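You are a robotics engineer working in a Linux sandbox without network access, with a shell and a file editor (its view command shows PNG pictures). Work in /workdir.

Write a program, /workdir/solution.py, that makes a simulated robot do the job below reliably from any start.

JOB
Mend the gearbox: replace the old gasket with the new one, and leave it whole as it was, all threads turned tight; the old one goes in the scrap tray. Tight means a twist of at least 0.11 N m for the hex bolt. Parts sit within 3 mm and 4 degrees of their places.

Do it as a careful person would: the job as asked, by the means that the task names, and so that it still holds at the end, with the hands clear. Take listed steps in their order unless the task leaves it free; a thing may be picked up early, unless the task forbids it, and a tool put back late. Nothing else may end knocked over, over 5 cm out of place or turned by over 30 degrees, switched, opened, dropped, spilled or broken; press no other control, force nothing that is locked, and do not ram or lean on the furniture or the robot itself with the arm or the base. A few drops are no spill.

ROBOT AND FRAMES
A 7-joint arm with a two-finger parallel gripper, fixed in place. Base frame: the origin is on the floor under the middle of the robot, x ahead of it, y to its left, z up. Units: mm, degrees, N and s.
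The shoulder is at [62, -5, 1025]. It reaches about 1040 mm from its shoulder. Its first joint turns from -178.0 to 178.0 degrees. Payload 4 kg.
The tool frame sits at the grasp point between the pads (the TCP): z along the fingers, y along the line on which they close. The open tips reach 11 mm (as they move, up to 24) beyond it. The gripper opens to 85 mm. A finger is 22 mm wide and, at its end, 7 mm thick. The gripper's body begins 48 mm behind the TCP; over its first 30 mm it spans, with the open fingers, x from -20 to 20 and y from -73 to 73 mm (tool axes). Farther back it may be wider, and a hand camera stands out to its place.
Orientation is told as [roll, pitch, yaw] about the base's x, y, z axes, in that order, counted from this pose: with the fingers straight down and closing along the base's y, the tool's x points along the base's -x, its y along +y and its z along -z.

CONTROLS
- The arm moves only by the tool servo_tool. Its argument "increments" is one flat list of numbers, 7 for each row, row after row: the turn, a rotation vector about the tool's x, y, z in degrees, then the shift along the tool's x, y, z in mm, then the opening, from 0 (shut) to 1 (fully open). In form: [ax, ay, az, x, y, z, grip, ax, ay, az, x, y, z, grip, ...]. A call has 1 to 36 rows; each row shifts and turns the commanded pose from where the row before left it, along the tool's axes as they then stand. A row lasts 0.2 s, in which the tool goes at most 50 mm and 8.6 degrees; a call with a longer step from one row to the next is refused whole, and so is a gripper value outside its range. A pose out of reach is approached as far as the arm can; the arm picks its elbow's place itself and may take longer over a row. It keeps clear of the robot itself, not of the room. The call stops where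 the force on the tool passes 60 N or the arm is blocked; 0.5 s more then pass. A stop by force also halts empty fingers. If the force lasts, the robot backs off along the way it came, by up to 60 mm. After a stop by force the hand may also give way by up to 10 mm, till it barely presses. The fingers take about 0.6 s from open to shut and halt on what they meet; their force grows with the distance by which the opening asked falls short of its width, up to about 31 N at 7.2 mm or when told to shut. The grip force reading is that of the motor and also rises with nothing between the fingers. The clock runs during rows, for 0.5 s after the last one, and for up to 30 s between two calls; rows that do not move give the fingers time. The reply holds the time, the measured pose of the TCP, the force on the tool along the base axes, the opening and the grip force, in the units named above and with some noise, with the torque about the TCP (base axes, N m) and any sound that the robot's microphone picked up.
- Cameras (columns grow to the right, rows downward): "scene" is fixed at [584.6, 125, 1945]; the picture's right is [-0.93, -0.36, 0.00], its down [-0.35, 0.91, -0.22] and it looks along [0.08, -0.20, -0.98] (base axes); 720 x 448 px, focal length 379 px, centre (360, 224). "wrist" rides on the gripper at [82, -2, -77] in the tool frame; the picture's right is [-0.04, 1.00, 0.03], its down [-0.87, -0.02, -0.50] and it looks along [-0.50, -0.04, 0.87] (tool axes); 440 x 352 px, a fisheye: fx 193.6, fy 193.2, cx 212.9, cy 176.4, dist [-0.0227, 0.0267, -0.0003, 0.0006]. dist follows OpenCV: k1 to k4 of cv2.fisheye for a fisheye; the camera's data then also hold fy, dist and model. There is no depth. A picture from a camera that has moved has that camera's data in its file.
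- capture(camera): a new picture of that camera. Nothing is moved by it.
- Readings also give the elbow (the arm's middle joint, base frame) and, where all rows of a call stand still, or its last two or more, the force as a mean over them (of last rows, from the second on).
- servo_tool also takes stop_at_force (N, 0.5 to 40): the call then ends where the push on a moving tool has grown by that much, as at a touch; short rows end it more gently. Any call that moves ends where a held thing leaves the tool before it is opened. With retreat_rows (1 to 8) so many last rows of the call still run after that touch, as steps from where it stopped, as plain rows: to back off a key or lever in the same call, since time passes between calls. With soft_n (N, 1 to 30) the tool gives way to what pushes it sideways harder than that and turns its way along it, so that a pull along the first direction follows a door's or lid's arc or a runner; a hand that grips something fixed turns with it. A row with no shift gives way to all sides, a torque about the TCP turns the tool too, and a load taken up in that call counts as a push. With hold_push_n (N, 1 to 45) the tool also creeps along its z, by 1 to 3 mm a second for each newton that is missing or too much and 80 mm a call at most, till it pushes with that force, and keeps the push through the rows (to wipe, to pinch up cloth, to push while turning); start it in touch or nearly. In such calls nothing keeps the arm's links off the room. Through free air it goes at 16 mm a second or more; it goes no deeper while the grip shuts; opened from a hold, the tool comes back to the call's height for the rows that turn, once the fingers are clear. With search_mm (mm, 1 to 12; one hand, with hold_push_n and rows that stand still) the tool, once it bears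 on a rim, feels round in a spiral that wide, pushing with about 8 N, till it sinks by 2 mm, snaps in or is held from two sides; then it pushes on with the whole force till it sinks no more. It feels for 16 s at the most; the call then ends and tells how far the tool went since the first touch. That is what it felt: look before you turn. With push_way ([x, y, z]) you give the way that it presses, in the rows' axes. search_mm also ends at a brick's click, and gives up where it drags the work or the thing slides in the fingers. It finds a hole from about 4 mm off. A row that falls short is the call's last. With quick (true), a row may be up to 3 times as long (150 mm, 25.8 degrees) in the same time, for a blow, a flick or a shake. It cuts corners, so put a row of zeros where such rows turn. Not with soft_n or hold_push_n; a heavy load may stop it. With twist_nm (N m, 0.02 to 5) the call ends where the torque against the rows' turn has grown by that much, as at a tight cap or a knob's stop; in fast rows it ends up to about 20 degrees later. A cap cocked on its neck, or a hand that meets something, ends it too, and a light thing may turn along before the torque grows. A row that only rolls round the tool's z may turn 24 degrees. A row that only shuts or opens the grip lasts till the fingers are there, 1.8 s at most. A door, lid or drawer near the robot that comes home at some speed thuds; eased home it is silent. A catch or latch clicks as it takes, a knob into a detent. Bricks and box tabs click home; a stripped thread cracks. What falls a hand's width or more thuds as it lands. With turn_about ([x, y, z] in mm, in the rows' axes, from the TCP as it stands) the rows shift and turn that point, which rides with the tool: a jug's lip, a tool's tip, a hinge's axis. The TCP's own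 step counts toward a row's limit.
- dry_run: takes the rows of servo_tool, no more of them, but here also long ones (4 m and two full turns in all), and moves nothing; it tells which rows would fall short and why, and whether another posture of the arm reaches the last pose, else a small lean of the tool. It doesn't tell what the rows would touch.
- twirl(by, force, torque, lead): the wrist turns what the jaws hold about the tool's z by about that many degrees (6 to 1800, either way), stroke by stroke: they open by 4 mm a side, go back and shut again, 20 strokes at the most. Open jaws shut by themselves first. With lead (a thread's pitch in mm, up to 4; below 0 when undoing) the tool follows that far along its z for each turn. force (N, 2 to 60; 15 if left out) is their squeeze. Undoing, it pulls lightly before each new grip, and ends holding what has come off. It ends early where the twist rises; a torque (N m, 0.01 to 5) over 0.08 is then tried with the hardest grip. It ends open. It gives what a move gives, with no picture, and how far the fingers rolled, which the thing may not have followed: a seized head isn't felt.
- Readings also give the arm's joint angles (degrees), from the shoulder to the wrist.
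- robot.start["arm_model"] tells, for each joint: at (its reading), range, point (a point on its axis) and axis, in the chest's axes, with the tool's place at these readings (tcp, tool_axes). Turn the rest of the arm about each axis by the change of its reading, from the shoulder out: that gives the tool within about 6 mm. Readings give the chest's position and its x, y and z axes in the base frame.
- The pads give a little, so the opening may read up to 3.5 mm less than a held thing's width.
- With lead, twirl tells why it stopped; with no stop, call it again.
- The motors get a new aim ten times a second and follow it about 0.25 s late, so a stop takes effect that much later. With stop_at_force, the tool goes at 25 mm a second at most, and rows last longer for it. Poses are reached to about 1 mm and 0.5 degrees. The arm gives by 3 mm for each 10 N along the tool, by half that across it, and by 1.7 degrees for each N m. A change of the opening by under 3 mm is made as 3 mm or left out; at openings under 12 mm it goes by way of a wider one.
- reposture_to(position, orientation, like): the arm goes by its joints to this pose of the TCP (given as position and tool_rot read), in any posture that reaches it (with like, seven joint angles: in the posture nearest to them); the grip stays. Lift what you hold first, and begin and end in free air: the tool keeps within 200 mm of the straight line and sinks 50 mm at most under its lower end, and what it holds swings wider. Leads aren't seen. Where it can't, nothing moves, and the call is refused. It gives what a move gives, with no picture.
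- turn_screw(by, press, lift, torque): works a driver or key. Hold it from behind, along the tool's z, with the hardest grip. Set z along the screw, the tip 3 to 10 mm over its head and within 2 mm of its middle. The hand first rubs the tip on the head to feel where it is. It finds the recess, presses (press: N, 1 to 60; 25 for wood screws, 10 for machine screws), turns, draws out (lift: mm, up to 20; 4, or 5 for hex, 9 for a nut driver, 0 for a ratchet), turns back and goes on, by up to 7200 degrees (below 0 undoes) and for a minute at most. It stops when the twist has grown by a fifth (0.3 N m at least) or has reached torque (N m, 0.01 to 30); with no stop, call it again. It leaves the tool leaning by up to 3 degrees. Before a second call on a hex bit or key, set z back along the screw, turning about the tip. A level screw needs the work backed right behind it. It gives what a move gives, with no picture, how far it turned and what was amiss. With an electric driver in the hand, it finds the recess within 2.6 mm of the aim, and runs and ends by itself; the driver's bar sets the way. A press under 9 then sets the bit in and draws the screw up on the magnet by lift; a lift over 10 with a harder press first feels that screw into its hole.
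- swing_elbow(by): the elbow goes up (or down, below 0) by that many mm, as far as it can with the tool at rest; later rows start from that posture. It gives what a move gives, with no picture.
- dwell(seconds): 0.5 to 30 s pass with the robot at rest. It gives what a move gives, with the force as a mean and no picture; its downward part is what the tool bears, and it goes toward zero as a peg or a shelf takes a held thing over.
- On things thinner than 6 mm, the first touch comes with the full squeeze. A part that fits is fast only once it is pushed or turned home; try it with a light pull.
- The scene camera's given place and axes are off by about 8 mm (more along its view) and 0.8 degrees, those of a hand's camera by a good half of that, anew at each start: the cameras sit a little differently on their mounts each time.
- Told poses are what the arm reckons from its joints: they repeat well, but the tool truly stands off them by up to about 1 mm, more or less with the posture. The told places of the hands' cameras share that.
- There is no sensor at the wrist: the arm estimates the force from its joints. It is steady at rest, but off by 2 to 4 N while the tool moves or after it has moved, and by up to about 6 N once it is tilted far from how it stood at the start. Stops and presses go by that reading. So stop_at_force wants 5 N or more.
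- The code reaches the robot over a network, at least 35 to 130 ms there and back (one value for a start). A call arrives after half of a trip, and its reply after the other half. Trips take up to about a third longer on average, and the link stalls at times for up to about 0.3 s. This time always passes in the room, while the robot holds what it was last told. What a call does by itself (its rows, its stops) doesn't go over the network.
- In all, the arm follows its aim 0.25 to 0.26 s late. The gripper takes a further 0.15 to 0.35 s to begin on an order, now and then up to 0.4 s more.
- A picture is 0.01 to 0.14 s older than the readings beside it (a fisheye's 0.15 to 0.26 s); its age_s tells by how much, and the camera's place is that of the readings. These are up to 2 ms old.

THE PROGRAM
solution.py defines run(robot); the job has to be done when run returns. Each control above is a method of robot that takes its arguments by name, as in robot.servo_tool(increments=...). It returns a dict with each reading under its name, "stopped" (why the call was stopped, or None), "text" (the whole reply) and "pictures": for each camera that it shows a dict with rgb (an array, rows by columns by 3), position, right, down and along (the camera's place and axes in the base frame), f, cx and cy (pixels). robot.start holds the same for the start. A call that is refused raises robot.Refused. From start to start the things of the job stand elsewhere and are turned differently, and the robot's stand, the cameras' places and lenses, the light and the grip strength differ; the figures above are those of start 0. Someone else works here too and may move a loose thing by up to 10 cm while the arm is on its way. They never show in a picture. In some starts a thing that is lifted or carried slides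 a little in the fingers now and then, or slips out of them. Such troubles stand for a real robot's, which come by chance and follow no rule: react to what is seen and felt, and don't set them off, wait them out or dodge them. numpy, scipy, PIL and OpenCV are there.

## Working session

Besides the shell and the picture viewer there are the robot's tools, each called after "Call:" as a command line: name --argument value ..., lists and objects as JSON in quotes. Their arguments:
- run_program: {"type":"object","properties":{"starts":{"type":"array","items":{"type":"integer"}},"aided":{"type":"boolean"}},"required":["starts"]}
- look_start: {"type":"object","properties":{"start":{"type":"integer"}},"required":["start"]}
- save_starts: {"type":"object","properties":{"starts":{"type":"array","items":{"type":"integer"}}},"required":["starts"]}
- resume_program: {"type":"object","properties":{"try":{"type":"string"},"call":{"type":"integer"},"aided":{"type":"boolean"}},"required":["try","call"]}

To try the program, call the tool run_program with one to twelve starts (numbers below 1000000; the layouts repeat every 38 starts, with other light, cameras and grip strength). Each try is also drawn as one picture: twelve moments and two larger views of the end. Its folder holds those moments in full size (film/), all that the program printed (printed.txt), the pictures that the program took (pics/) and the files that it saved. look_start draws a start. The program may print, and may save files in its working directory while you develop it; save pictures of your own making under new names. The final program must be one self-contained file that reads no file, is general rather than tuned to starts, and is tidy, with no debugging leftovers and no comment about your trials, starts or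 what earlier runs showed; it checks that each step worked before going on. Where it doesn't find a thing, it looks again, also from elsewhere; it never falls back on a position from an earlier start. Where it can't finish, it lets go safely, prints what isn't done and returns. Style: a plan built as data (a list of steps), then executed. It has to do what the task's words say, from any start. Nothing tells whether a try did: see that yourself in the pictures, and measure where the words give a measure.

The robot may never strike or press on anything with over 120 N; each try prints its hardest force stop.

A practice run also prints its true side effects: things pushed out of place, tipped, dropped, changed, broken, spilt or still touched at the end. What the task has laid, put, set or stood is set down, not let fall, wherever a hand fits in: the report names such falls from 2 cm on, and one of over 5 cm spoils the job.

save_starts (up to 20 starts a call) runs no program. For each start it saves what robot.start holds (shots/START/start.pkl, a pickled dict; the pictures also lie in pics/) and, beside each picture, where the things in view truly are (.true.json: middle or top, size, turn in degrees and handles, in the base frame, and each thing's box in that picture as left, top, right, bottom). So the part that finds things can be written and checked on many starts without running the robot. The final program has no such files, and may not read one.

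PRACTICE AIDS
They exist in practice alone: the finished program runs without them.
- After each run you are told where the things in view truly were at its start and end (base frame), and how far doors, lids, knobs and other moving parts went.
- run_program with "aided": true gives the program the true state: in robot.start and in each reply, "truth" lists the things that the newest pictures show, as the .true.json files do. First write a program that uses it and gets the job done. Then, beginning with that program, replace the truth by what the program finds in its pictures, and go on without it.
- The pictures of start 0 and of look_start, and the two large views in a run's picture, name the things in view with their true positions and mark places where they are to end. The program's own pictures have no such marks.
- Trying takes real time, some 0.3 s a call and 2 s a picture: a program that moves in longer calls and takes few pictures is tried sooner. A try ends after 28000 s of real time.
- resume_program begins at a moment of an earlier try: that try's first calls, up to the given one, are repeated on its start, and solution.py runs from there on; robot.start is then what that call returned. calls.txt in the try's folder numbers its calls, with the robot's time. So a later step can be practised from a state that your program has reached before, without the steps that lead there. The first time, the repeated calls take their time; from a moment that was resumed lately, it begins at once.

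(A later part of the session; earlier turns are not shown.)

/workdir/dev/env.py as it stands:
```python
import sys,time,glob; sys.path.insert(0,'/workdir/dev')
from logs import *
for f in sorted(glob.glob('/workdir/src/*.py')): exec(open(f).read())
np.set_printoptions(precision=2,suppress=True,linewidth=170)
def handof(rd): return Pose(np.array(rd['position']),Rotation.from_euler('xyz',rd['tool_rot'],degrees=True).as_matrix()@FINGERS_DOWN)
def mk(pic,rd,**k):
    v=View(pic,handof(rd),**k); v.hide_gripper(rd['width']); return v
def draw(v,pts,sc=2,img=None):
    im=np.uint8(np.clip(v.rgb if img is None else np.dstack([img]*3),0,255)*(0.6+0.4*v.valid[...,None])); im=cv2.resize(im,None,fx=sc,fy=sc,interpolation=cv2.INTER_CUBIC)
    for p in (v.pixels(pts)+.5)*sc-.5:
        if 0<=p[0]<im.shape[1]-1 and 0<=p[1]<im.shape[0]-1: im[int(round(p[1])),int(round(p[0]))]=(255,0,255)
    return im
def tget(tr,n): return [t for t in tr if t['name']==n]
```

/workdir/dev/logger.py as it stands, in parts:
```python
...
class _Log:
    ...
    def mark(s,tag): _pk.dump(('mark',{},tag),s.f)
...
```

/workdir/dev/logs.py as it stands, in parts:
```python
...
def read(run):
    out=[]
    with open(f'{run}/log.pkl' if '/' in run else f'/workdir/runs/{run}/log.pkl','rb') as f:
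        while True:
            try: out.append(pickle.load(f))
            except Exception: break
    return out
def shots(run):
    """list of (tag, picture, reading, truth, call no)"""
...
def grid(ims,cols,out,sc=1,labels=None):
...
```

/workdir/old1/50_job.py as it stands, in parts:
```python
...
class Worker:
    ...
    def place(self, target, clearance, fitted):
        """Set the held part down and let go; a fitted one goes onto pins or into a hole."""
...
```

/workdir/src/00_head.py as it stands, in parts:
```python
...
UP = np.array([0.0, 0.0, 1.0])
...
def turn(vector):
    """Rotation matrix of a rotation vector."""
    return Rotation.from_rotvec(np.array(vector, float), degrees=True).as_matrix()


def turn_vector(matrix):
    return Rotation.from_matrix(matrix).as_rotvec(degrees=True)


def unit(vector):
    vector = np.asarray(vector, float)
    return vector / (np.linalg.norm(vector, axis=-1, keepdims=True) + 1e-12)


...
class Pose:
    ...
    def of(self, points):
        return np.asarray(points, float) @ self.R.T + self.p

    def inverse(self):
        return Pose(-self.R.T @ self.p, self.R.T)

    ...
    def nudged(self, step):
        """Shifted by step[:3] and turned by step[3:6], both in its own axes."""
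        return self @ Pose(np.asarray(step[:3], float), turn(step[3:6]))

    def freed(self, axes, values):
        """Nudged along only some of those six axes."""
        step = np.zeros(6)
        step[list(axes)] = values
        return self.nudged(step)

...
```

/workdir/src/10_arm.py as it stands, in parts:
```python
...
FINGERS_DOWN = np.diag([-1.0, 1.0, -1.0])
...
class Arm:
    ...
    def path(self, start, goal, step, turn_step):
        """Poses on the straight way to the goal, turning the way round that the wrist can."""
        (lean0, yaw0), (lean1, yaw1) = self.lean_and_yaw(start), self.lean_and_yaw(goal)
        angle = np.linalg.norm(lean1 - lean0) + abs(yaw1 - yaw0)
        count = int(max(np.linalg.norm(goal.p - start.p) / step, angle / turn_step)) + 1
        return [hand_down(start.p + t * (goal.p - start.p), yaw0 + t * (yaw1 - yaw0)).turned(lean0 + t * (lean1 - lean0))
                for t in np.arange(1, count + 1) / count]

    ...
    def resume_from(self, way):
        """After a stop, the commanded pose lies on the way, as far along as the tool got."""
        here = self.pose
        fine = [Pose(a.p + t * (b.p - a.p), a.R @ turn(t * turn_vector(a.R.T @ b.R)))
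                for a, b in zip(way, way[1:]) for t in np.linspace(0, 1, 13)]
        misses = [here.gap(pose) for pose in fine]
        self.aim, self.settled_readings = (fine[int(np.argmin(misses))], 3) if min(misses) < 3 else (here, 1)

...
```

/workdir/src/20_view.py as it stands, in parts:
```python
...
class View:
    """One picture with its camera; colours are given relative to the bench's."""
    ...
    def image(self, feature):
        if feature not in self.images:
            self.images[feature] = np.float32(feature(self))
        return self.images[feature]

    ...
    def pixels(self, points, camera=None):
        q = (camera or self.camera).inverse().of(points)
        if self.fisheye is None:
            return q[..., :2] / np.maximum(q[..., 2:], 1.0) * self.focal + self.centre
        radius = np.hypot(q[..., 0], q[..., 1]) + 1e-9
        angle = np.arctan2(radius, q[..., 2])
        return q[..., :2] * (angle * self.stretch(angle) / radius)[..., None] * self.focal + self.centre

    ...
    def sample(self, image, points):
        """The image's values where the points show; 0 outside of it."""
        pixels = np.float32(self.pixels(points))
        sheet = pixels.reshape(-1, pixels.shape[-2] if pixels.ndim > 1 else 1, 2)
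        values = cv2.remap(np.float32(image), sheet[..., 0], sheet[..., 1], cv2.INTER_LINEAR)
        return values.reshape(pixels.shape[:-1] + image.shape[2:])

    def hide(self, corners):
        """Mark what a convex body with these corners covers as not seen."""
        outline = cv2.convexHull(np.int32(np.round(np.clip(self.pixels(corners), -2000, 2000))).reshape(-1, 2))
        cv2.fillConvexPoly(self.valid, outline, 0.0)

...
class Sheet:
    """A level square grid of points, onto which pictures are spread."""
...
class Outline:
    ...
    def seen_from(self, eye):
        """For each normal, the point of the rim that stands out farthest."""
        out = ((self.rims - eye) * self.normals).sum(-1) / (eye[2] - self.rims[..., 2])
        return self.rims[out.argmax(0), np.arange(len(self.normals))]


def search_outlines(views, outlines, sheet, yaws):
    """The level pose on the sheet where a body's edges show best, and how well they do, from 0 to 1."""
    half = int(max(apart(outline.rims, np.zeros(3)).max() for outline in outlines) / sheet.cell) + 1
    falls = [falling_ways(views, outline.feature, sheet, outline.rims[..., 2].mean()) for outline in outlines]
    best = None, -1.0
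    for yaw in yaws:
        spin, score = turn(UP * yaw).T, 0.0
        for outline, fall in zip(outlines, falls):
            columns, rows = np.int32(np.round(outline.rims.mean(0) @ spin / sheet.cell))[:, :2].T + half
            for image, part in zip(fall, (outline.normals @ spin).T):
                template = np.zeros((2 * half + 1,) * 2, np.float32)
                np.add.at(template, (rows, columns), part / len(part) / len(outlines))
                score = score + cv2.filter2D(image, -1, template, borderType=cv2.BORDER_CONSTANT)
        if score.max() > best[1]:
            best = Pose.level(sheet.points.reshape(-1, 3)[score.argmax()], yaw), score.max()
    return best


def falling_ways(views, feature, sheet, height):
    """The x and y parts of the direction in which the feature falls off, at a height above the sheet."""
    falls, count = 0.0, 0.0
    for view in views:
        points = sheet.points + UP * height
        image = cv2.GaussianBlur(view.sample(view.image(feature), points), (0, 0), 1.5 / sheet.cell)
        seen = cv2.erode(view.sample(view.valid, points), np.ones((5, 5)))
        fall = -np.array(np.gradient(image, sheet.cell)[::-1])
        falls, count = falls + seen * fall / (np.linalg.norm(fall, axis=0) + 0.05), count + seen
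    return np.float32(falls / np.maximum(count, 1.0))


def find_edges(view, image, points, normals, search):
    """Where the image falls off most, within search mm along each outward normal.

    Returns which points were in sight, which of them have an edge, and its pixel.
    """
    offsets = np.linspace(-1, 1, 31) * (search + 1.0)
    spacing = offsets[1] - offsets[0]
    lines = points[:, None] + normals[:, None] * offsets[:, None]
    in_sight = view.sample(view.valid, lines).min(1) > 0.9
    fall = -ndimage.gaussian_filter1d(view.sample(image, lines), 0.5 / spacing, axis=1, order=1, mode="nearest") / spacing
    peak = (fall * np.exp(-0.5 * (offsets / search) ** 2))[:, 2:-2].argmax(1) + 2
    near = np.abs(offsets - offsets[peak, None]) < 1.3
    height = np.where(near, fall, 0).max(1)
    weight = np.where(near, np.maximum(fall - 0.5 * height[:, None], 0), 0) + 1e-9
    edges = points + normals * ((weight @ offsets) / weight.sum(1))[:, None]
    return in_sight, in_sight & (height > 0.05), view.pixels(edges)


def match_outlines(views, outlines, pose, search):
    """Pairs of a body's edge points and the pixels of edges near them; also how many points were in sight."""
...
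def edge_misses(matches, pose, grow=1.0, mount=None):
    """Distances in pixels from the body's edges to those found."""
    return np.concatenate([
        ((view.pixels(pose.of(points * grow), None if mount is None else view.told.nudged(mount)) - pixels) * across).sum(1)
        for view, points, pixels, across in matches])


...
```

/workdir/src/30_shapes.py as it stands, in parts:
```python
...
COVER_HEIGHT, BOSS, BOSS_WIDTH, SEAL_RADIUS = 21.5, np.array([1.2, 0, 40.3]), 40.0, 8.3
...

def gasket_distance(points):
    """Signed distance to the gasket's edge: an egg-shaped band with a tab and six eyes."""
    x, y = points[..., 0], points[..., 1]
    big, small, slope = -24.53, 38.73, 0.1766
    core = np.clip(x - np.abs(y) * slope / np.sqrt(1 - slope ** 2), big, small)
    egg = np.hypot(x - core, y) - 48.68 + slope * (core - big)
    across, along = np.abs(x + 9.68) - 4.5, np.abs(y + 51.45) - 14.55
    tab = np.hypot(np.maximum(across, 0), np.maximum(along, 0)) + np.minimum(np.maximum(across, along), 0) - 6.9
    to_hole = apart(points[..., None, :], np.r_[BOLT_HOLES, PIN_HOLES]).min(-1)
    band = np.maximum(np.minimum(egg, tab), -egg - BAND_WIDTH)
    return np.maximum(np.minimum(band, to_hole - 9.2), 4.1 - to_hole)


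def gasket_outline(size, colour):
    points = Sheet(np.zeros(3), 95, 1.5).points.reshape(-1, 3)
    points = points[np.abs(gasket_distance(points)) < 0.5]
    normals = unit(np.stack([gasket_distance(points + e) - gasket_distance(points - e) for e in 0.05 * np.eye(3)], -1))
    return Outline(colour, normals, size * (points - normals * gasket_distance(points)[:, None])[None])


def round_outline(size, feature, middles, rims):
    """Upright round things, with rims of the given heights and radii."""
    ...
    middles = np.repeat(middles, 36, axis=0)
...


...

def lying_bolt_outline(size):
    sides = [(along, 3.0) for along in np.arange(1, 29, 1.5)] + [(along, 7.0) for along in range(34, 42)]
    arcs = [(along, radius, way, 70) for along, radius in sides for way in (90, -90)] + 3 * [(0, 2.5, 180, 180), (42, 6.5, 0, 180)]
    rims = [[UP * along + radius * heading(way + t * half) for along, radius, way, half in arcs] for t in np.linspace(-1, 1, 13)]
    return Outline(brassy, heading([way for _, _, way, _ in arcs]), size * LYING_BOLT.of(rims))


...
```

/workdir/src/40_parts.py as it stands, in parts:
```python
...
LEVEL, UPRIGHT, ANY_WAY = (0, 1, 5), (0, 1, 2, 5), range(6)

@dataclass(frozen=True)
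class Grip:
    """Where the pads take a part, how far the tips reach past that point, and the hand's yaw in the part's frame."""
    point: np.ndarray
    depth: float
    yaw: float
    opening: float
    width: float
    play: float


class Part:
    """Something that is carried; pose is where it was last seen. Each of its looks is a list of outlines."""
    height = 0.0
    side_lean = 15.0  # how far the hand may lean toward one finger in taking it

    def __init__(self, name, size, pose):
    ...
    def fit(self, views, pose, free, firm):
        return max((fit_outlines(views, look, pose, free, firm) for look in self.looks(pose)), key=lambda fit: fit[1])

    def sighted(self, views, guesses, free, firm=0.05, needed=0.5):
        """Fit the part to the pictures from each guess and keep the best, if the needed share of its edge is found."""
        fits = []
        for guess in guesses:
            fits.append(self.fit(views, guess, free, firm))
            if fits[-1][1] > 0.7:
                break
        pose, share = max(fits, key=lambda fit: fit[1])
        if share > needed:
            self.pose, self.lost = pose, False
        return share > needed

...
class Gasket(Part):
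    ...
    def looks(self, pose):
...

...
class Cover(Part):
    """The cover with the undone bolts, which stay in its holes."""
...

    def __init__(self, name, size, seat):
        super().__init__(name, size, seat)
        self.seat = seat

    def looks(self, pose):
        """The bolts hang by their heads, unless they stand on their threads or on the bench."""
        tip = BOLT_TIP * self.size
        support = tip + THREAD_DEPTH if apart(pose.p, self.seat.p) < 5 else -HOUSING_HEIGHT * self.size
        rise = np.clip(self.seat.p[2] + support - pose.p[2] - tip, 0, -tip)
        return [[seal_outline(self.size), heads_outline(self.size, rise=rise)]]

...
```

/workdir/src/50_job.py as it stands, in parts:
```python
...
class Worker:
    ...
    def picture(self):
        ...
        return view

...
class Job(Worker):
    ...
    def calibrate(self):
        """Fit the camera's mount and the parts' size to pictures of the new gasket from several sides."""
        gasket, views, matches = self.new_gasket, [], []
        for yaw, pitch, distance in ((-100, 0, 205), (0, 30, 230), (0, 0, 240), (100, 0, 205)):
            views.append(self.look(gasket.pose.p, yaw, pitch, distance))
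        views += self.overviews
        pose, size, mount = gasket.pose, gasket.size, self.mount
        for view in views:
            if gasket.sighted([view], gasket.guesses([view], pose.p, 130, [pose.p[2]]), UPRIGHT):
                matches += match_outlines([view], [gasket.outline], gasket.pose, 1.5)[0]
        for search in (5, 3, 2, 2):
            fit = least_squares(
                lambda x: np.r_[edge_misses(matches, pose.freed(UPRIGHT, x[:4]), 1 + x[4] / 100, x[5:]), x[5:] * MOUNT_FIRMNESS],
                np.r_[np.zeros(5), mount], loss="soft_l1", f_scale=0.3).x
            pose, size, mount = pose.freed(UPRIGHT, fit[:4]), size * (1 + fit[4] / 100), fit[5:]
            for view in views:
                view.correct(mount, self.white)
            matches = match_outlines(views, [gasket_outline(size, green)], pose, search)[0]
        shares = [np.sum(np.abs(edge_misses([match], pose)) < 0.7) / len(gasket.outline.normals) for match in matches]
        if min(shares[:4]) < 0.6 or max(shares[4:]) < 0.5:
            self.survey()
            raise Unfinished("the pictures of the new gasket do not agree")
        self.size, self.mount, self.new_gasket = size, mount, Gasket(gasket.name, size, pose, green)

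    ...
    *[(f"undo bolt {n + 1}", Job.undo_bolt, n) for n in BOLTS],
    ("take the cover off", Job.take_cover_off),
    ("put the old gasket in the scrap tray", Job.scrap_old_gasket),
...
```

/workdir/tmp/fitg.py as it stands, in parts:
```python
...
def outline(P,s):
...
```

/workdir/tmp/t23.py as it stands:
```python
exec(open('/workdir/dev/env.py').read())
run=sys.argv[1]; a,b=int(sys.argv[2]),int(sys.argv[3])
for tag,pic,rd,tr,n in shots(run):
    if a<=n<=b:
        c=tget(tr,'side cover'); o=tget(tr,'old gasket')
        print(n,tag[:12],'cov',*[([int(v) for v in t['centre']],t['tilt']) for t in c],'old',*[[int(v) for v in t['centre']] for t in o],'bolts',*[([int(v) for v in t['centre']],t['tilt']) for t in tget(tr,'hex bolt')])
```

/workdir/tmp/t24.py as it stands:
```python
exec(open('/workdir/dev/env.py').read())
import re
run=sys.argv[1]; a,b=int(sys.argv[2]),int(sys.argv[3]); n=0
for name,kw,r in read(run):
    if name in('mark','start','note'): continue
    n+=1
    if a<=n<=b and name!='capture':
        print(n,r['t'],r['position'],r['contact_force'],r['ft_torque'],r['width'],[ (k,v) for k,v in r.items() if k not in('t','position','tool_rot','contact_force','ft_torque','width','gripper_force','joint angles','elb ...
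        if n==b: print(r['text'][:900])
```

View /workdir/tmp/a.png

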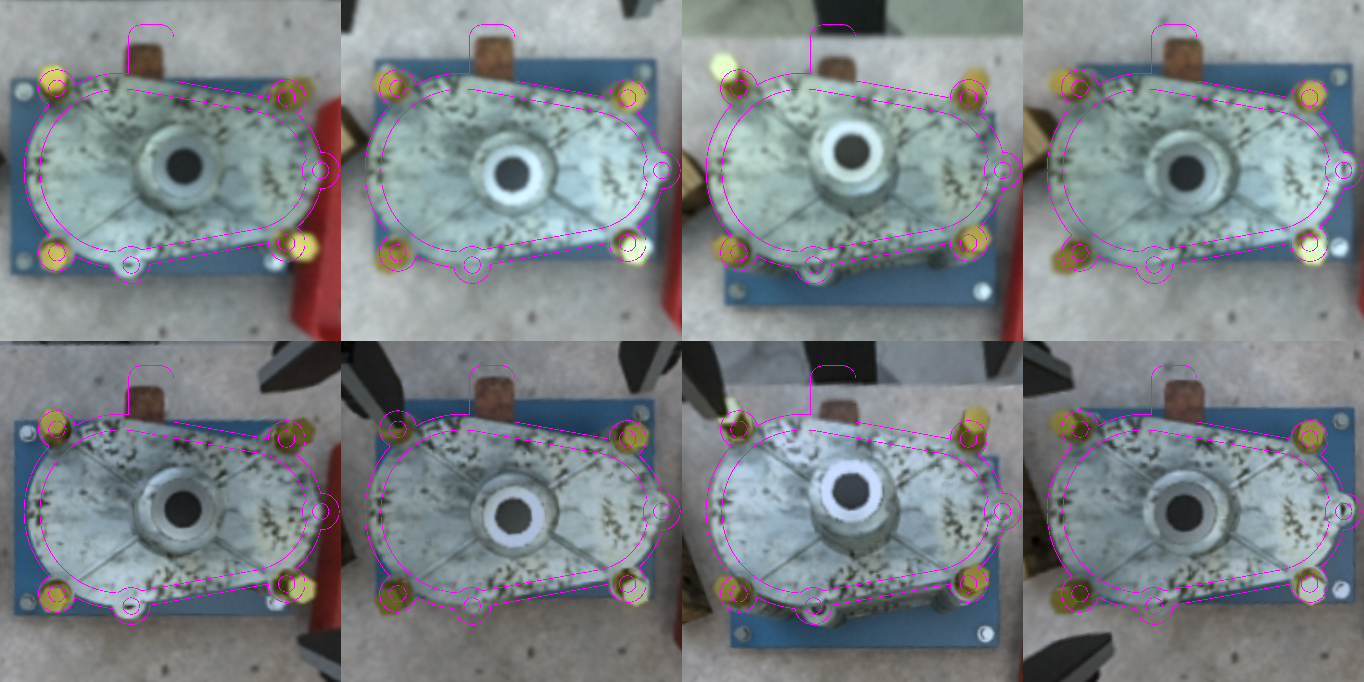

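```bash
cd /workdir && python3 - <<'E'
import re
p='src/20_view.py'; s=open(p).read()
# Outline.match
s=s.replace('''        return self.rims[out.argmax(0), np.arange(len(self.normals))]

''','''        return self.rims[out.argmax(0), np.arange(len(self.normals))]

    def match(self, view, pose, search):
        """Where the feature falls off most, within search mm along each normal."""
        points, offsets = self.seen_from(pose.inverse().of(view.camera.p)), np.linspace(-1, 1, 31) * (search + 1.0)
        lines, spacing = pose.of(points[:, None] + self.normals[:, None] * offsets[:, None]), offsets[1] - offsets[0]
        in_sight = view.sample(view.valid, lines).min(1) > 0.9
        values = view.sample(view.image(self.feature), lines)
        fall = -ndimage.gaussian_filter1d(values, 0.5 / spacing, axis=1, order=1, mode="nearest") / spacing
        peak = (fall * np.exp(-0.5 * (offsets / search) ** 2))[:, 2:-2].argmax(1) + 2
        near = np.abs(offsets - offsets[peak, None]) < 1.3
        height = np.where(near, fall, 0).max(1)
        weight = np.where(near, np.maximum(fall - 0.5 * height[:, None], 0), 0) + 1e-9
        edges = view.pixels(pose.of(points + self.normals * ((weight @ offsets) / weight.sum(1))[:, None]))
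        along = unit(view.pixels(pose.of(points + 0.1 * np.cross(UP, self.normals))) - view.pixels(pose.of(points)))
        found = in_sight & (height > 0.05)
        return Match(view, points[found], edges[found], along[found][:, ::-1] * [1, -1], in_sight.sum())


class Speckles:
    """The mottling of a level face, learnt from one picture as small patches that can each be found again."""
    half, cell, count = 5.0, 0.5, 80

    def __init__(self, view, pose, middles):
        squares = pose.of([Sheet(middle, self.half, self.cell).points for middle in middles])
        seen = view.sample(view.valid, squares).min((1, 2)) > 0.9
        patches = view.sample(cv2.GaussianBlur(view.image(dark), (0, 0), 0.7), squares[seen])
        grain = [np.linalg.eigvalsh(np.cov(np.reshape(np.gradient(patch), (2, -1))))[0] for patch in patches]
        best = np.argsort(grain)[-self.count:]
        self.middles, self.patches = middles[seen][best], patches[best]

    def match(self, view, pose, search):
        """Where each patch shows, within search mm; it counts twice, once for each axis of the picture."""
        shifts, places, scores = Sheet(np.zeros(3), search, self.cell).points, [], []
        for middle, patch in zip(self.middles, self.patches):
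            around = view.sample(view.image(dark), pose.of(Sheet(middle, self.half + search, self.cell).points))
            score = cv2.matchTemplate(around, patch, cv2.TM_CCOEFF_NORMED)
            weight = np.maximum(score - score.max() + 0.1, 0)
            places.append(middle + np.tensordot(weight, shifts, 2) / weight.sum())
            scores.append(score.max())
        in_sight = view.sample(view.valid, pose.of(self.middles)) > 0.9
        found = np.flatnonzero(in_sight & (np.array(scores) > 0.7))
        twice = np.repeat(found, 2)
        axes = np.tile(np.eye(2), (len(found), 1))
        return Match(view, self.middles[twice], view.pixels(pose.of(places))[twice], axes, 2 * in_sight.sum())

''')
s=s.replace('''@dataclass(frozen=True)
class Outline:''','''@dataclass(frozen=True)
class Match:
    """Points of a body, the pixels at which they were found, and the way in the picture along which that holds."""
    view: View
    points: np.ndarray
    pixels: np.ndarray
    across: np.ndarray
    in_sight: int

    def misses(self, pose, grow=1.0, mount=None):
        camera = None if mount is None else self.view.told.nudged(mount)
        return ((self.view.pixels(pose.of(self.points * grow), camera) - self.pixels) * self.across).sum(1)


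@dataclass(frozen=True)
class Outline:''')
a=s.index('def find_edges'); 
s=s[:a]+'''def misses(matches, *placing):
    """Distances in pixels from the body's points to where they were found."""
    return np.concatenate([match.misses(*placing) for match in matches])


def fit_body(views, marks, pose, free, firm=0.05):
    """Fit a body's outlines or speckles to the pictures, moving it along its free axes; firm holds it to the pose given.

    Returns the pose and the share of the marks in sight that were found in their place.
    """
    share = 0.0
    for search in (6, 3, 2, 1.5):
        matches = [mark.match(view, pose, search) for view, mark in product(views, marks)]
        if sum(len(match.points) for match in matches) < 12:
            return pose, 0.0
        fit = least_squares(lambda values: np.r_[misses(matches, pose.freed(free, values)), firm * values],
                            np.zeros(len(free)), loss="cauchy", f_scale=search / 3, max_nfev=30)
        pose = pose.freed(free, fit.x)
        share = np.sum(np.abs(misses(matches, pose)) < 1.0) / max(sum(match.in_sight for match in matches), 40)
    return pose, share


'''
open(p,'w').write(s)

p='src/30_shapes.py'; s=open(p).read()
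s=s.replace('''def gasket_distance(points):
    """Signed distance to the gasket's edge: an egg-shaped band with a tab and six eyes."""
    x, y = points[..., 0], points[..., 1]
    big, small, slope = -24.53, 38.73, 0.1766
    core = np.clip(x - np.abs(y) * slope / np.sqrt(1 - slope ** 2), big, small)
    egg = np.hypot(x - core, y) - 48.68 + slope * (core - big)
''','''def egg_distance(points):
    """Signed distance to the egg-shaped wall of the gearbox."""
    x, y = points[..., 0], points[..., 1]
    big, small, slope = -24.53, 38.73, 0.1766
    core = np.clip(x - np.abs(y) * slope / np.sqrt(1 - slope ** 2), big, small)
    return np.hypot(x - core, y) - 48.68 + slope * (core - big)


def gasket_distance(points):
    """Signed distance to the gasket's edge: a band along that wall, with a tab and six eyes."""
    x, y, egg = points[..., 0], points[..., 1], egg_distance(points)
''')
s=s.replace('''def lying_bolt_outline''','''def cover_speckles(size, view, seat):
    """Those of the cover's flat top, where the boss does not hide it."""
    view.hide(seat.of(round_outline(size, dark, [BOSS], [(0, 21), (COVER_HEIGHT - BOSS[2], 21)]).rims))
    points = Sheet(UP * COVER_HEIGHT, 80, 4).points
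    return Speckles(view, seat, size * points[egg_distance(points) < -8])


def lying_bolt_outline''')
s=s.replace('''    sides = [(along, 3.0) for along in np.arange(1, 29, 1.5)] + [(along, 7.0) for along in range(34, 42)]
    arcs = [(along, radius, way, 70) for along, radius in sides for way in (90, -90)] + 3 * [(0, 2.5, 180, 180), (42, 6.5, 0, 180)]
''','''    """Made of arcs round the bolt's axis, each facing one way."""
    sides = [(along, 3.0) for along in range(1, 29, 3)] + [(along, 7.0) for along in np.linspace(33.5, 41, 12)]
    ends = 4 * [(0, 2.5, 180, 180), (42, 6.5, 0, 180)]
    arcs = [(along, radius, way, 70) for along, radius in sides for way in (90, -90)] + ends
''')
open(p,'w').write(s)

p='src/40_parts.py'; s=open(p).read()
s=s.replace('fit_outlines','fit_body')
s=s.replace('''    def __init__(self, name, size, seat):
        super().__init__(name, size, seat)
        self.seat = seat
''','''    def __init__(self, name, size, seat):
        super().__init__(name, size, seat)
        self.seat, self.speckles = seat, None

    def fit(self, views, pose, free, firm):
        """Roughly by the seal and the bolts, which are loose in their holes; finely by the speckles."""
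        rough = super().fit(views, pose, free, firm)
        fine = best_fit(fit_body(views, [self.speckles], start, free, 0.05) for start in (pose, rough[0]))
        return fine if fine[1] > 0.5 else (rough[0], min(rough[1], 0.6))
''')
s=s.replace('''        return max((fit_body(views, look, pose, free, firm) for look in self.looks(pose)), key=lambda fit: fit[1])''','''        return best_fit(fit_body(views, look, pose, free, firm) for look in self.looks(pose))''')
s=s.replace("max(fits, key=lambda fit: fit[1])","best_fit(fits)")
s=s.replace('''@dataclass(frozen=True)
class Grip:''','''def best_fit(fits):
    return max(fits, key=lambda fit: fit[1])


@dataclass(frozen=True)
class Grip:''')
open(p,'w').write(s)

p='src/50_job.py'; s=open(p).read()
s=s.replace('fit_outlines','fit_body')
s=s.replace("matches += match_outlines([view], [gasket.outline], gasket.pose, 1.5)[0]","matches.append(gasket.outline.match(view, gasket.pose, 1.5))")
s=s.replace("matches = match_outlines(views, [gasket_outline(size, green)], pose, search)[0]","matches = [gasket_outline(size, green).match(view, pose, search) for view in views]")
s=s.replace("edge_misses([match], pose)","match.misses(pose)").replace("edge_misses(","misses(")
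open(p,'w').write(s)
E
grep -n "misses" src/10_arm.py; sed -i 's/misses = \[here.gap(pose) for pose in fine\]/gaps = [here.gap(pose) for pose in fine]/; s/np.argmin(misses))\], 3) if min(misses)/np.argmin(gaps))], 3) if min(gaps)/' src/10_arm.py
cat > tmp/t27.py <<'E'
exec(open('/workdir/dev/env.py').read())
Q=lambda p:Pose(np.array(p[0]),np.array(p[1]))
for d in sorted(glob.glob('runs/'+sys.argv[1]+'*')):
    run=d[5:]; L=read(run)
    st=[kw['state'] for n,kw,r in L if n=='note' and kw['kind']=='step'][-1]; K=dict(mount=np.array(st['mount']),white=np.array(st['white']))
    seat=Q(st['seat']); s=st['size']; c=Cover('c',s,seat); V=[]; print('==',run); n=0; done=set(); C=np.array([5.75,3.2,19.9])*s; cnt=0
    for name,kw,r in L:
        if name not in('mark','note','start'): n+=1
        if name=='capture': V.append((r['pictures']['wrist'],last,r['truth']))
        elif name=='mark': tag=r
        elif name!='note': last=r
        elif kw['kind']=='fit' and kw['name']=='the cover' and n not in done:
            done.add(n); vs=[mk(a,b,**K) for a,b,_ in V[-kw['views']:]]
            t=tget(V[-1][2],'side cover')
            if c.speckles is None:
                c.speckles=cover_speckles(s,vs[0],seat); t0=t[0]; continue
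            held=30<last['width']<50
            if not held:
                cnt+=1
                if cnt>int(sys.argv[2]): continue
            t1=time.time(); p,sh=c.fit(vs,Q(kw['guess']),{3:LEVEL,6:ANY_WAY}[kw['free']],0.2); old=Q(kw['pose'])
            f=lambda p:(p.of(C)-seat.of(C))-(np.array(t[0]['centre'])-t0['centre'])
            ih=vs[0].hand.inverse()@p
            print(n,tag[:9],'v%d f%d'%(kw['views'],kw['free']),'sh %.2f/%.2f'%(sh,kw['share']),'err',np.round(f(p),1),'old',np.round(f(old),1),'tilt %.1f old %.1f true %d'%(p.tilt,old.tilt,t[0]['tilt']),*(['inhand',np.round(ih.of(BOSS*s),1),np.round(turn_vector(ih.R@FINGERS_DOWN@turn(UP*180)),1)] if held else []))
E
python3 tmp/t27.py 049_start4[248] 4;python3 tmp/t27.py 049_start53 3
```

```text
99:        misses = [here.gap(pose) for pose in fine]
100:        self.aim, self.settled_readings = (fine[int(np.argmin(misses))], 3) if min(misses) < 3 else (here, 1)
== 049_start42
130 take the  v1 f6 sh 0.97/0.64 err [ 0.5 -0.4 -0.8] old [ 0.2  0.4 -1. ] tilt 1.0 old 0.3 true 1 inhand [-0.6  0.   8.7] [-0.  -2.9  0.3]
132 take the  v1 f6 sh 0.96/0.69 err [ 0.5 -0.1 -0.7] old [ 0.7 -0.4 -0.2] tilt 12.3 old 14.8 true 12 inhand [-0.3  0.2  8.8] [ 0.1 -3.   0.3]
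134 take the  v1 f6 sh 0.96/0.75 err [ 0.5 -0.3 -0.5] old [ 0.5 -1.1  0.3] tilt 9.3 old 11.7 true 9 inhand [-0.6  0.   8.4] [ 0.1 -2.8  0.3]
139 take the  v1 f6 sh 0.96/0.73 err [-0.2  0.1 -0.7] old [ 0.1  0.4 -0.4] tilt 4.3 old 6.4 true 4 inhand [-0.7 -1.2  7. ] [-5.4 -2.3  0.4]
141 take the  v1 f6 sh 0.98/0.69 err [-0.1 -0.1  0.2] old [-0.1  0.8 -0.4] tilt 10.1 old 9.6 true 10 inhand [-0.4 -1.5  6.6] [-5.4 -2.4  0.3]
143 take the  v1 f6 sh 0.97/0.72 err [ 0.1 -0.5 -0.1] old [-0.1 -0.  -0.2] tilt 12.2 old 12.4 true 12 inhand [-0.2 -1.3  6.7] [-5.4 -2.3  0.3]
148 take the  v1 f6 sh 0.98/0.73 err [-0.  -0.4 -0.7] old [-0.9 -0.5 -0.1] tilt 10.7 old 9.9 true 11 inhand [-0.4 -1.6  7.4] [-6.5 -2.3  0.1]
150 take the  v1 f6 sh 0.98/0.63 err [ 1.4  0.4 -0.7] old [ 0.8 -0.9 -0.8] tilt 6.5 old 6.3 true 7 inhand [-0.2 -1.3  7.3] [-6.7 -2.4  0.1]
152 take the  v1 f6 sh 0.99/0.68 err [ 0.8  0.5 -0.7] old [ 0.3 -0.9 -0.8] tilt 3.2 old 0.6 true 3 inhand [-0.5 -1.4  7.6] [-6.7 -2.5  0.1]
157 take the  v1 f3 sh 1.00/0.52 err [0.7 0.  0.8] old [1.1 0.2 0.8] tilt 0.0 old 0.0 true 0
182 put the c v1 f3 sh 1.00/0.51 err [0.8 0.1 0.8] old [1.1 0.4 0.8] tilt 0.0 old 0.0 true 0
188 put the c v1 f6 sh 0.97/0.68 err [ 0.3  0.4 -0.7] old [-0.1  1.9 -2. ] tilt 0.1 old 0.6 true 0 inhand [0.3 0.1 8.9] [ 0.2 -4.1 -0.1]
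190 put the c v1 f6 sh 0.97/0.68 err [ 0.5 -0.7  0.1] old [ 0.1  0.8 -1.2] tilt 0.0 old 0.5 true 0 inhand [ 0.3 -0.1  9. ] [ 0.2 -4.1 -0.1]
198 put the c v2 f6 sh 0.99/0.67 err [0.7 0.4 0. ] old [0.8 0.3 0.3] tilt 0.1 old 1.9 true 0
== 049_start44
136 take the  v1 f6 sh 0.98/0.79 err [ 0.2  0.3 -0.2] old [-0.   0.4  0.2] tilt 1.3 old 0.7 true 1 inhand [-0.4  0.1  7.9] [ 0.   1.4 -0.2]
138 take the  v1 f6 sh 0.97/0.81 err [ 0.5 -0.2  0.1] old [-0.5 -0.5  0.4] tilt 12.1 old 10.3 true 12 inhand [-0.4  0.4  7.9] [-0.1  1.5 -0.1]
140 take the  v1 f6 sh 0.97/0.80 err [ 0.8 -0.6 -0.6] old [-0.9 -0.9 -0.5] tilt 14.1 old 10.4 true 14 inhand [-0.2 -0.2  8. ] [-0.1  1.6 -0.3]
145 take the  v1 f6 sh 0.98/0.93 err [ 1.  -0.4 -0.3] old [-0.7 -0.8  0.3] tilt 12.4 old 8.7 true 12 inhand [-0.6 -0.7  7. ] [-3.5  2.6 -0.2]
147 take the  v1 f6 sh 0.98/0.69 err [ 0.2  0.  -0.9] old [ 0.5 -1.  -0.4] tilt 5.8 old 3.9 true 6 inhand [-0.3 -0.9  7.2] [-3.3  2.6 -0.1]
149 take the  v1 f6 sh 0.96/0.69 err [-0.3 -0.1 -0.4] old [-0.1 -1.3  0.1] tilt 2.9 old 0.7 true 3 inhand [-0.6 -1.   7.1] [-3.4  2.5 -0.1]
155 take the  v1 f3 sh 1.00/0.49 err [0.1 0.3 0.3] old [0.7 0.7 0.3] tilt 0.0 old 0.0 true 0
159 take the  v2 f6 sh 1.00/0.87 err [-0.3  0.5 -0.3] old [0.1 1.3 0.8] tilt 0.3 old 1.7 true 0
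163 take the  v2 f6 sh 1.00/0.80 err [-0.2  0.5  0.1] old [0.  1.  0.1] tilt 0.4 old 1.2 true 0
188 put the c v1 f3 sh 1.00/0.44 err [-0.4  0.3  0.1] old [0.2 0.9 0.1] tilt 1.2 old 1.2 true 0
== 049_start48
130 take the  v1 f6 sh 1.00/0.69 err [ 0.3 -0.7  0.2] old [-0.1  0.7  0.6] tilt 0.4 old 1.2 true 0 inhand [0.7 0.3 7. ] [-0.1  0.5  0.5]
132 take the  v1 f6 sh 0.96/0.85 err [ 0.5 -0.3  0.1] old [-1.3 -0.1  0.8] tilt 13.2 old 8.9 true 13 inhand [0.6 0.  7.4] [-0.1  0.5  0.5]
134 take the  v1 f6 sh 0.94/0.81 err [0.4 0.5 0.3] old [-2.2  0.3  1.5] tilt 16.2 old 11.1 true 16 inhand [ 0.3 -0.2  7.1] [-0.2  0.7  0.5]
139 take the  v1 f6 sh 0.96/0.78 err [1.  0.1 0.5] old [-1.1  0.3  1.5] tilt 11.7 old 7.3 true 12 inhand [ 0.7 -1.5  6.8] [-5.4  0.3  0.7]
141 take the  v1 f6 sh 0.97/0.63 err [0.6 1.1 0.1] old [-0.1  1.1  1.2] tilt 6.1 old 7.8 true 7 inhand [ 0.6 -1.4  6.9] [-5.4  0.2  0.7]
143 take the  v1 f6 sh 0.96/0.64 err [ 0.3  0.3 -0.5] old [-0.3 -0.8  0.5] tilt 4.4 old 2.8 true 4 inhand [ 0.7 -1.   7. ] [-5.2  0.2  0.8]
149 take the  v1 f3 sh 0.99/0.57 err [0.7 0.8 0.8] old [-1.2  0.8  0.8] tilt 0.0 old 0.0 true 0
174 put the c v1 f3 sh 1.00/0.50 err [0.8 0.9 0.8] old [-0.3  0.6  0.8] tilt 0.0 old 0.0 true 0
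178 put the c v2 f6 sh 0.97/0.76 err [0.6 0.6 0.3] old [-0.5  1.7  3.3] tilt 0.6 old 3.3 true 0
182 put the c v2 f6 sh 0.99/0.63 err [0.7 0.7 0.1] old [-0.4  1.1  3.1] tilt 0.8 old 2.5 true 0
220 put the c v1 f6 sh 1.00/0.72 err [-0.2 -0.7  0.6] old [0.  1.4 0.4] tilt 3.0 old 2.1 true 3 inhand [ 0.6 -0.3 11.7] [-2.7 -0.6  0.1]
222 put the c v1 f6 sh 0.99/0.68 err [ 0.2 -0.3  0.1] old [ 0.6  1.7 -0.1] tilt 0.9 old 0.5 true 1 inhand [ 0.8 -0.3 11.7] [-2.8 -0.6  0.1]
== 049_start53
130 take the  v1 f6 sh 0.97/0.89 err [ 0.   0.7 -0.2] old [0.3 1.2 0.3] tilt 0.1 old 2.9 true 0 inhand [ 0.7 -0.5  8.6] [-0.1 -6.2  0.1]
132 take the  v1 f6 sh 0.97/0.92 err [-0.2  0.8  0.4] old [-0.7  0.3  0.9] tilt 5.1 old 3.5 true 5 inhand [ 0.9 -0.7  8.5] [ 0.  -6.2  0.2]
134 take the  v1 f6 sh 0.97/0.91 err [0.3 1.4 0.7] old [-0.   0.9  1.1] tilt 2.0 old 1.3 true 2 inhand [ 1.1 -0.7  8.3] [-0.1 -6.1  0.1]
139 take the  v1 f3 sh 1.00/0.73 err [-0.1  1.3 -0.9] old [ 0.2  0.3 -0.9] tilt 0.0 old 0.0 true 0
147 put the o v2 f6 sh 0.99/0.93 err [0.4 1.6 0.6] old [0.5 0.5 0.8] tilt 0.1 old 0.7 true 0
151 put the o v2 f6 sh 1.00/0.88 err [0.4 1.7 0.7] old [0.4 0.7 1. ] tilt 0.2 old 0.3 true 0
161 put the o v1 f6 sh 0.98/0.92 err [0.2 0.7 0.2] old [-0.8 -0.5 -0.5] tilt 4.4 old 4.1 true 4 inhand [ 0.3 -0.7  9.7] [ 0.3 -6.1 -0.4]
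163 put the o v1 f6 sh 0.97/0.93 err [ 0.4  0.8 -0.3] old [-0.4  1.1 -1. ] tilt 13.4 old 13.2 true 13 inhand [ 0.3 -0.3  9.3] [ 0.3 -5.7 -0.4]
165 put the o v1 f6 sh 0.97/0.91 err [0.8 0.3 0.1] old [-0.2  0.6 -1.1] tilt 12.5 old 11.3 true 13 inhand [ 0.2 -0.3  9.2] [ 0.3 -5.8 -0.4]
170 put the o v1 f6 sh 0.95/0.87 err [ 0.5  0.2 -0.2] old [-1.6 -0.3 -0.1] tilt 10.9 old 7.4 true 11 inhand [-0.3 -0.9  8.6] [-2.  -3.5 -0.4]
172 put the o v1 f6 sh 0.97/0.86 err [-0.1  1.1 -0.1] old [-0.8 -1.3  0. ] tilt 7.4 old 5.7 true 8 inhand [ 0.  -0.8  8.6] [-1.9 -3.9 -0.4]
174 put the o v1 f6 sh 0.97/0.91 err [ 0.5  0.7 -0.1] old [-0.  -1.8  0.1] tilt 5.0 old 1.1 true 5 inhand [-0.1 -1.   8.5] [-1.8 -3.8 -0.4]
247 put the c v1 f6 sh 0.97/0.88 err [0.5 0.1 0.3] old [0.9 0.6 1. ] tilt 0.2 old 3.0 true 0 inhand [ 0.9 -0.4  7.9] [-0.3 -5.9  0.2]
249 put the c v1 f6 sh 0.97/0.87 err [ 0.3 -0.1  0.2] old [0.8 0.4 0.7] tilt 3.0 old 0.2 true 3 inhand [ 0.4 -0.4  8.6] [-0.3 -5.9  0.1]
```

```bash
cd /workdir && cat > tmp/t28.py <<'E'
exec(open('/workdir/dev/env.py').read())
for run in ('049_start42','049_start53'):
    A=[];B=[]
    for tag,pic,rd,tr,n in shots(run):
        v=View(pic,handof(rd)); c=v.hand.inverse()@v.told; A.append(np.r_[c.p,turn_vector(c.R)])
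    print(np.std(A,0))
    r=[r for n,kw,r in read(run) if n=='capture'][0]; print(list(r.keys()), {k:v for k,v in r['pictures']['wrist'].items() if k!='rgb'})
E
python3 tmp/t28.py; python3 tmp/t27.py 046_start116 30 | cut -c1-110 | tail -32
```

```text
[0.15 0.15 0.17 0.06 0.05 0.03]
['stopped', 'text', 'taken', 'truth', 'pictures'] {'position': array([ 601.7, -116.6, 1197.9]), 'right': array([-0.06, -1.  ,  0.06]), 'down': array([-1.  ,  0.06,  0.  ]), 'along': array([-0.01, -0.06, -1.  ]), 'f': 199.5, 'cx': 216.5, 'cy': 173.3, 'fy': 199.1, 'dist': array([-0.03,  0.02, -0.  , -0.  ]), 'model': 'fisheye', 'age_s': 0.171}
[0.15 0.16 0.16 0.05 0.04 0.03]
['stopped', 'text', 'taken', 'truth', 'pictures'] {'position': array([ 596.7, -118.7, 1197.7]), 'right': array([ 0.07, -1.  ,  0.  ]), 'down': array([-1.  , -0.07,  0.01]), 'along': array([-0.01, -0.  , -1.  ]), 'f': 183.2, 'cx': 221.3, 'cy': 171.0, 'fy': 182.8, 'dist': array([ 0.02,  0.03, -0.  , -0.  ]), 'model': 'fisheye', 'age_s': 0.177}
== 046_start116
130 take the  v1 f6 sh 0.95/0.96 err [-0.5 -0.6 -0.5] old [-0.5 -0.4 -0. ] tilt 0.1 old 0.4 true 0 inhand [ 2.
132 take the  v1 f6 sh 0.94/0.90 err [ 0.  -0.3 -0.4] old [-0.4 -0.4  0. ] tilt 11.7 old 11.3 true 12 inhand [
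134 take the  v1 f6 sh 0.94/0.91 err [-0.2 -0.4  0.2] old [-1.  -0.4  0.5] tilt 12.4 old 10.9 true 12 inhand [
148 take the  v1 f3 sh 0.99/0.84 err [-0.3  0.9 -1.3] old [-0.6  0.8 -1.3] tilt 0.0 old 0.0 true 0
154 take the  v1 f6 sh 0.98/0.92 err [-0.2  1.   0.2] old [-0.2  0.4  0. ] tilt 0.3 old 1.5 true 0 inhand [ 2.
166 take the  v2 f6 sh 0.97/0.69 err [-0.2  0.  -0.5] old [ 0.   1.6 -1.7] tilt 3.5 old 4.9 true 3
170 take the  v2 f6 sh 1.00/0.63 err [-0.3  0.1 -0.3] old [0.1 1.1 0.3] tilt 3.5 old 4.0 true 3
172 take the  v1 f3 sh 0.97/0.77 err [ 0.  -0.1  0.2] old [0.1 1.  0.3] tilt 4.0 old 4.0 true 3
178 take the  v1 f6 sh 0.98/0.98 err [-0.8 -0.3  0.4] old [-0.3 -0.   0.6] tilt 3.4 old 1.5 true 3 inhand [ 1.
180 take the  v1 f6 sh 0.96/0.99 err [-0.2  0.6 -0.2] old [-0.2  1.  -0.1] tilt 5.6 old 5.9 true 6 inhand [ 1.
182 take the  v1 f6 sh 0.96/0.96 err [-0.3  0.8 -0.2] old [-0.4  1.3 -0.1] tilt 1.9 old 1.5 true 2 inhand [ 1.
187 take the  v1 f3 sh 1.00/0.74 err [-0.4  0.7 -0.3] old [-0.4  0.2 -0.3] tilt 0.0 old 0.0 true 0
195 put the o v2 f6 sh 0.97/0.72 err [-0.4  0.8 -0.5] old [-0.7 -0.1  0.7] tilt 0.3 old 0.6 true 0
199 put the o v2 f6 sh 0.99/0.70 err [-0.1  1.  -0.9] old [-0.6 -0.1  0.2] tilt 0.2 old 1.0 true 0
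226 put the o v2 f6 sh 0.97/0.76 err [-0.1  0.7 -0.8] old [-0.4 -0.2  0.2] tilt 0.3 old 0.4 true 0
230 put the o v2 f6 sh 0.99/0.71 err [-0.2  0.7 -0.8] old [-0.7 -0.2 -0.2] tilt 0.1 old 1.1 true 0
280 put the c v1 f3 sh 1.00/0.80 err [-0.3  0.9 -0.2] old [-0.8  0.4 -0.2] tilt 1.1 old 1.1 true 0
286 put the c v1 f6 sh 0.98/1.00 err [-0.3  0.1 -0. ] old [-0.5  0.2 -0.7] tilt 0.9 old 2.0 true 1 inhand [ 1.
288 put the c v1 f6 sh 0.96/0.97 err [-0.6 -0.1 -0.2] old [-0.8 -0.  -0.8] tilt 0.9 old 0.2 true 1 inhand [ 1.
296 put the c v2 f6 sh 0.99/0.78 err [-0.  -0.1 -0.6] old [-0.   0.  -0.4] tilt 0.2 old 0.6 true 0
```

```bash
cd /workdir && python3 tmp/t24.py 049_start41 126 130 | cut -c1-250 | head -5;  python3 tmp/t23.py 049_start41 118 185; python3 tmp/t24.py 049_start41 179 182 | cut -c1-150 | head -4; cat > tmp/t29.py <<'E'
exec(open('/workdir/dev/env.py').read())
for d in sorted(glob.glob('runs/04[69]*')):
    L=read(d[5:]); print(d[5:],[round(kw['left'],1) for n,kw,r in L if n=='note' and kw['kind']=='tug'],[kw['text'][:50] for n,kw,r in L if n=='note' and kw['kind']=='trouble'][:2])
E
python3 tmp/t29.py
```

```text
126 479.8 [666.6, -101.5, 899.4] [1.2, 1.2, 0.4] [-0.17, 0.17, 0.11] 68.3 [("joints allow a turn about the tool's z of", [120.0, -270.0])]
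127 481.6 [666.6, -101.5, 899.2] [0.7, 1.6, 1.1] [-0.22, 0.23, 0.09] 40.1 [('mean force', [1.02, 1.39, 0.81]), ("joints allow a turn about the tool's z of", [120.0, -270.0])]
128 483.2 [666.8, -102.2, 906.7] [0.3, 2.1, -3.2] [-0.27, 0.08, 0.13] 40.1 [("joints allow a turn about the tool's z of", [120.0, -270.0]), ('stopped in row 5', "the force on the tool changed by as much as was asked; the commanded pose now lies on th
129 484.6 [667.1, -102.1, 900.7] [-1.8, 1.2, 1.4] [-0.15, -0.08, 0.05] 40.1 [("joints allow a turn about the tool's z of", [120.0, -270.0])]
130 485.8 [667.1, -101.9, 899.3] [0.7, 1.0, -0.2] [-0.13, 0.14, -0.03] 68.0 [('mean force', [-0.14, 1.02, 0.53]), ("joints allow a turn about the tool's z of", [120.0, -270.0])]
118 take the cov cov ([670, -109, 871], 0) old [658, -109, 850] bolts ([710, -47, 870], 0) ([626, -45, 870], 0) ([702, -163, 870], 0) ([628, -161, 870], 0)
120 take the cov cov ([670, -109, 871], 0) old [658, -109, 850] bolts ([710, -47, 870], 0) ([626, -45, 870], 0) ([702, -163, 870], 0) ([628, -161, 870], 0)
122 take the cov cov ([670, -109, 871], 0) old [658, -109, 850] bolts ([710, -47, 870], 0) ([626, -45, 870], 0) ([702, -163, 870], 0) ([628, -161, 870], 0)
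124 take the cov cov ([670, -109, 871], 0) old [658, -109, 850] bolts ([710, -47, 870], 0) ([626, -45, 870], 0) ([702, -163, 870], 0) ([628, -161, 870], 0)
173 take the cov cov ([670, -109, 871], 0) old [658, -109, 850] bolts ([710, -47, 870], 0) ([626, -45, 870], 0) ([702, -164, 870], 0) ([628, -161, 870], 0)
175 take the cov cov ([670, -109, 871], 0) old [658, -109, 850] bolts ([626, -45, 870], 0) ([702, -164, 870], 0) ([628, -161, 870], 0)
177 take the cov cov ([670, -109, 871], 0) old [658, -109, 850] bolts ([710, -47, 870], 0) ([626, -45, 870], 0) ([702, -164, 870], 0) ([628, -161, 870], 0)
183 take the cov cov ([670, -110, 931], 0) old [657, -109, 850] bolts ([702, -164, 924], 0) ([628, -161, 924], 0)
185 take the cov cov ([841, 19, 932], 4) old [657, -109, 850] bolts ([894, 53, 927], 4) ([895, -21, 928], 4)
179 620.5 [666.9, -101.6, 899.0] [1.3, 0.9, 1.0] [-0.08, 0.23, 0.07] 68.3 [("joints allow a turn about the tool's z of", [120.0, -270.0])]
180 622.2 [666.8, -101.5, 899.0] [1.2, 1.3, 0.9] [-0.12, 0.14, 0.04] 40.1 [('mean force', [1.32, 0.99, 0.98]), ("joints allow a turn about the tool's 
181 624.5 [666.5, -102.1, 931.4] [1.1, 0.5, -5.0] [0.05, 0.22, -0.14] 40.1 [("joints allow a turn about the tool's z of", [120.0, -260.0])]
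182 625.9 [666.9, -101.8, 960.0] [0.0, 1.6, -2.3] [-0.13, 0.03, 0.08] 40.1 [('mean force', [0.36, 1.41, -2.49]), ("joints allow a turn about the tool'
046_start114 [0.1, 0.3, 0.2, 0.1] ["Unfinished('the old gasket could not be gripped')", "Unfinished('the old gasket could not be gripped')"]
046_start115 [0.3, -1.3, -0.7, 0.2] []
046_start116 [0.1, 0.1, 0.2, 0.2] ["Unfinished('the scrap tray is no longer where it w", "Unfinished('the cover slipped out of the fingers')"]
046_start64 [0.1, -0.2, 1.2, 0.6] []
046_start65 [0.3, 0.6, -1.3, 0.6] []
046_start66 [5.2, 0.2, 0.4, -0.1, 0.0] ["Unfinished('the old gasket slipped out of the fing"]
046_start67 [0.1, 0.3, 0.1, -0.2] []
046_start69 [-0.7, 0.0, 0.4, 0.4] []
046_start70 [0.0, 0.1, 0.3, 0.2] ["Unfinished('the cover slipped out of the fingers')"]
046_start72 [0.2, -0.4, 0.2, 0.2] []
046_start73 [0.3, 0.3, 0.0, 0.2] []
046_start74 [6.7, 0.2, -0.5, 0.3, 0.3] []
049_start41 [0.1, 0.2, 0.1, 0.7, 0.3, 0.2, 0.1, 0.8] ["HeldFast('the cover does not come away')"]
049_start42 [0.2, 0.2, 0.2, 0.0] []
049_start43 [0.4, 0.3, -0.2, 0.4] []
049_start44 [0.2, 0.0, 0.3, 7.1, 0.4] ["Unfinished('the cover is not seen under the hand')", "Unfinished('the cover is not seen under the hand')"]
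049_start45 [0.3, 0.2, -0.4, 0.2] []
049_start46 [0.1, 0.0, 5.1, 0.1, 0.4] []
049_start47 [0.2, -0.4, 0.1, 0.2] []
049_start48 [0.3, 0.1, -1.2, -0.1] ["Unfinished('the cover is not seen under the hand')", "Unfinished('the cover is not seen on its seat')"]
049_start49 [0.1, 0.5, 0.1, 0.6] []
049_start50 [0.2, 0.2, 0.1, 0.4] []
049_start51 [0.2, 0.3, 0.1, 0.6, -0.5, 0.9, 1.3, -0.4] ["Unfinished('the cover slipped out of the fingers')", "HeldFast('the cover does not come away')"]
049_start53 [0.3, 0.3, 0.1, 0.2] ["Unfinished('bolt 4 is not seen under the hand')", "Unfinished('bolt 4 is not seen under the hand')"]
```

```bash
cd /workdir && cat > tmp/t30.py <<'E'
exec(open('/workdir/dev/env.py').read())
import os
out=[]
for d in sorted(glob.glob('runs/0*')):
    if not os.path.exists(d+'/log.pkl') or os.path.getsize(d+'/log.pkl')<2e7: continue
    S=[s for s in shots(d[5:]) if 'cover off' in s[0] and s[3]]
    if not S: continue
    z0=tget(S[0][3],'side cover')[0]['centre'][2]
    for s in S:
        c,o=tget(s[3],'side cover'),tget(s[3],'old gasket')
        if c and c[0]['centre'][2]>z0+30:
            out.append('%s:%s'%(d[5:].replace('_start','.'),(int(c[0]['centre'][2]-o[0]['centre'][2]),o[0]['tilt']) if o else None)); break
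print(' '.join(out))
S={s[4]:s for s in shots('049_start53')}
grid([S[n][1]['rgb'][20:300,60:380] for n in (130,132,134,161)],4,'tmp/a.png',1.2)
for n in (130,132,134,161): print([(t['centre'],t['tilt'],t['yaw']) for t in tget(S[n][3],'old gasket')])
E
python3 tmp/t30.py
```

```text
019.24:(23, 6) 019.9:(22, 0) 034.11:(20, 1) 034.30:(21, 1) 038.12:(21, 0) 038.13:(83, 0) 038.14:(21, 1) 038.22:(22, 0) 038.33:(82, 0) 038.37:(34, 10) 043.15:(21, 0) 043.16:(21, 0) 043.17:(82, 0) 043.18:(83, 0) 043.19:(21, 1) 043.25:(21, 1) 046.114:(21, 1) 046.115:(83, 0) 046.116:(22, 0) 046.66:(82, 0) 046.67:(82, 0) 046.69:(21, 2) 046.70:(21, 0) 046.72:(83, 0) 046.74:(22, 1) 049.41:(81, 0) 049.42:(22, 1) 049.43:(21, 1) 049.44:(21, 1) 049.46:(82, 0) 049.48:(22, 0) 049.49:(20, 0) 049.51:(21, 0) 049.53:(38, 13)
[([628.0, -64.0, 898.0], 13, -87.0)]
[([810.0, -3.0, 892.0], 15, 1.0)]
[([807.0, -4.0, 810.0], 8, 1.0)]
[([811.0, -4.0, 914.0], 4, 1.0)]
```

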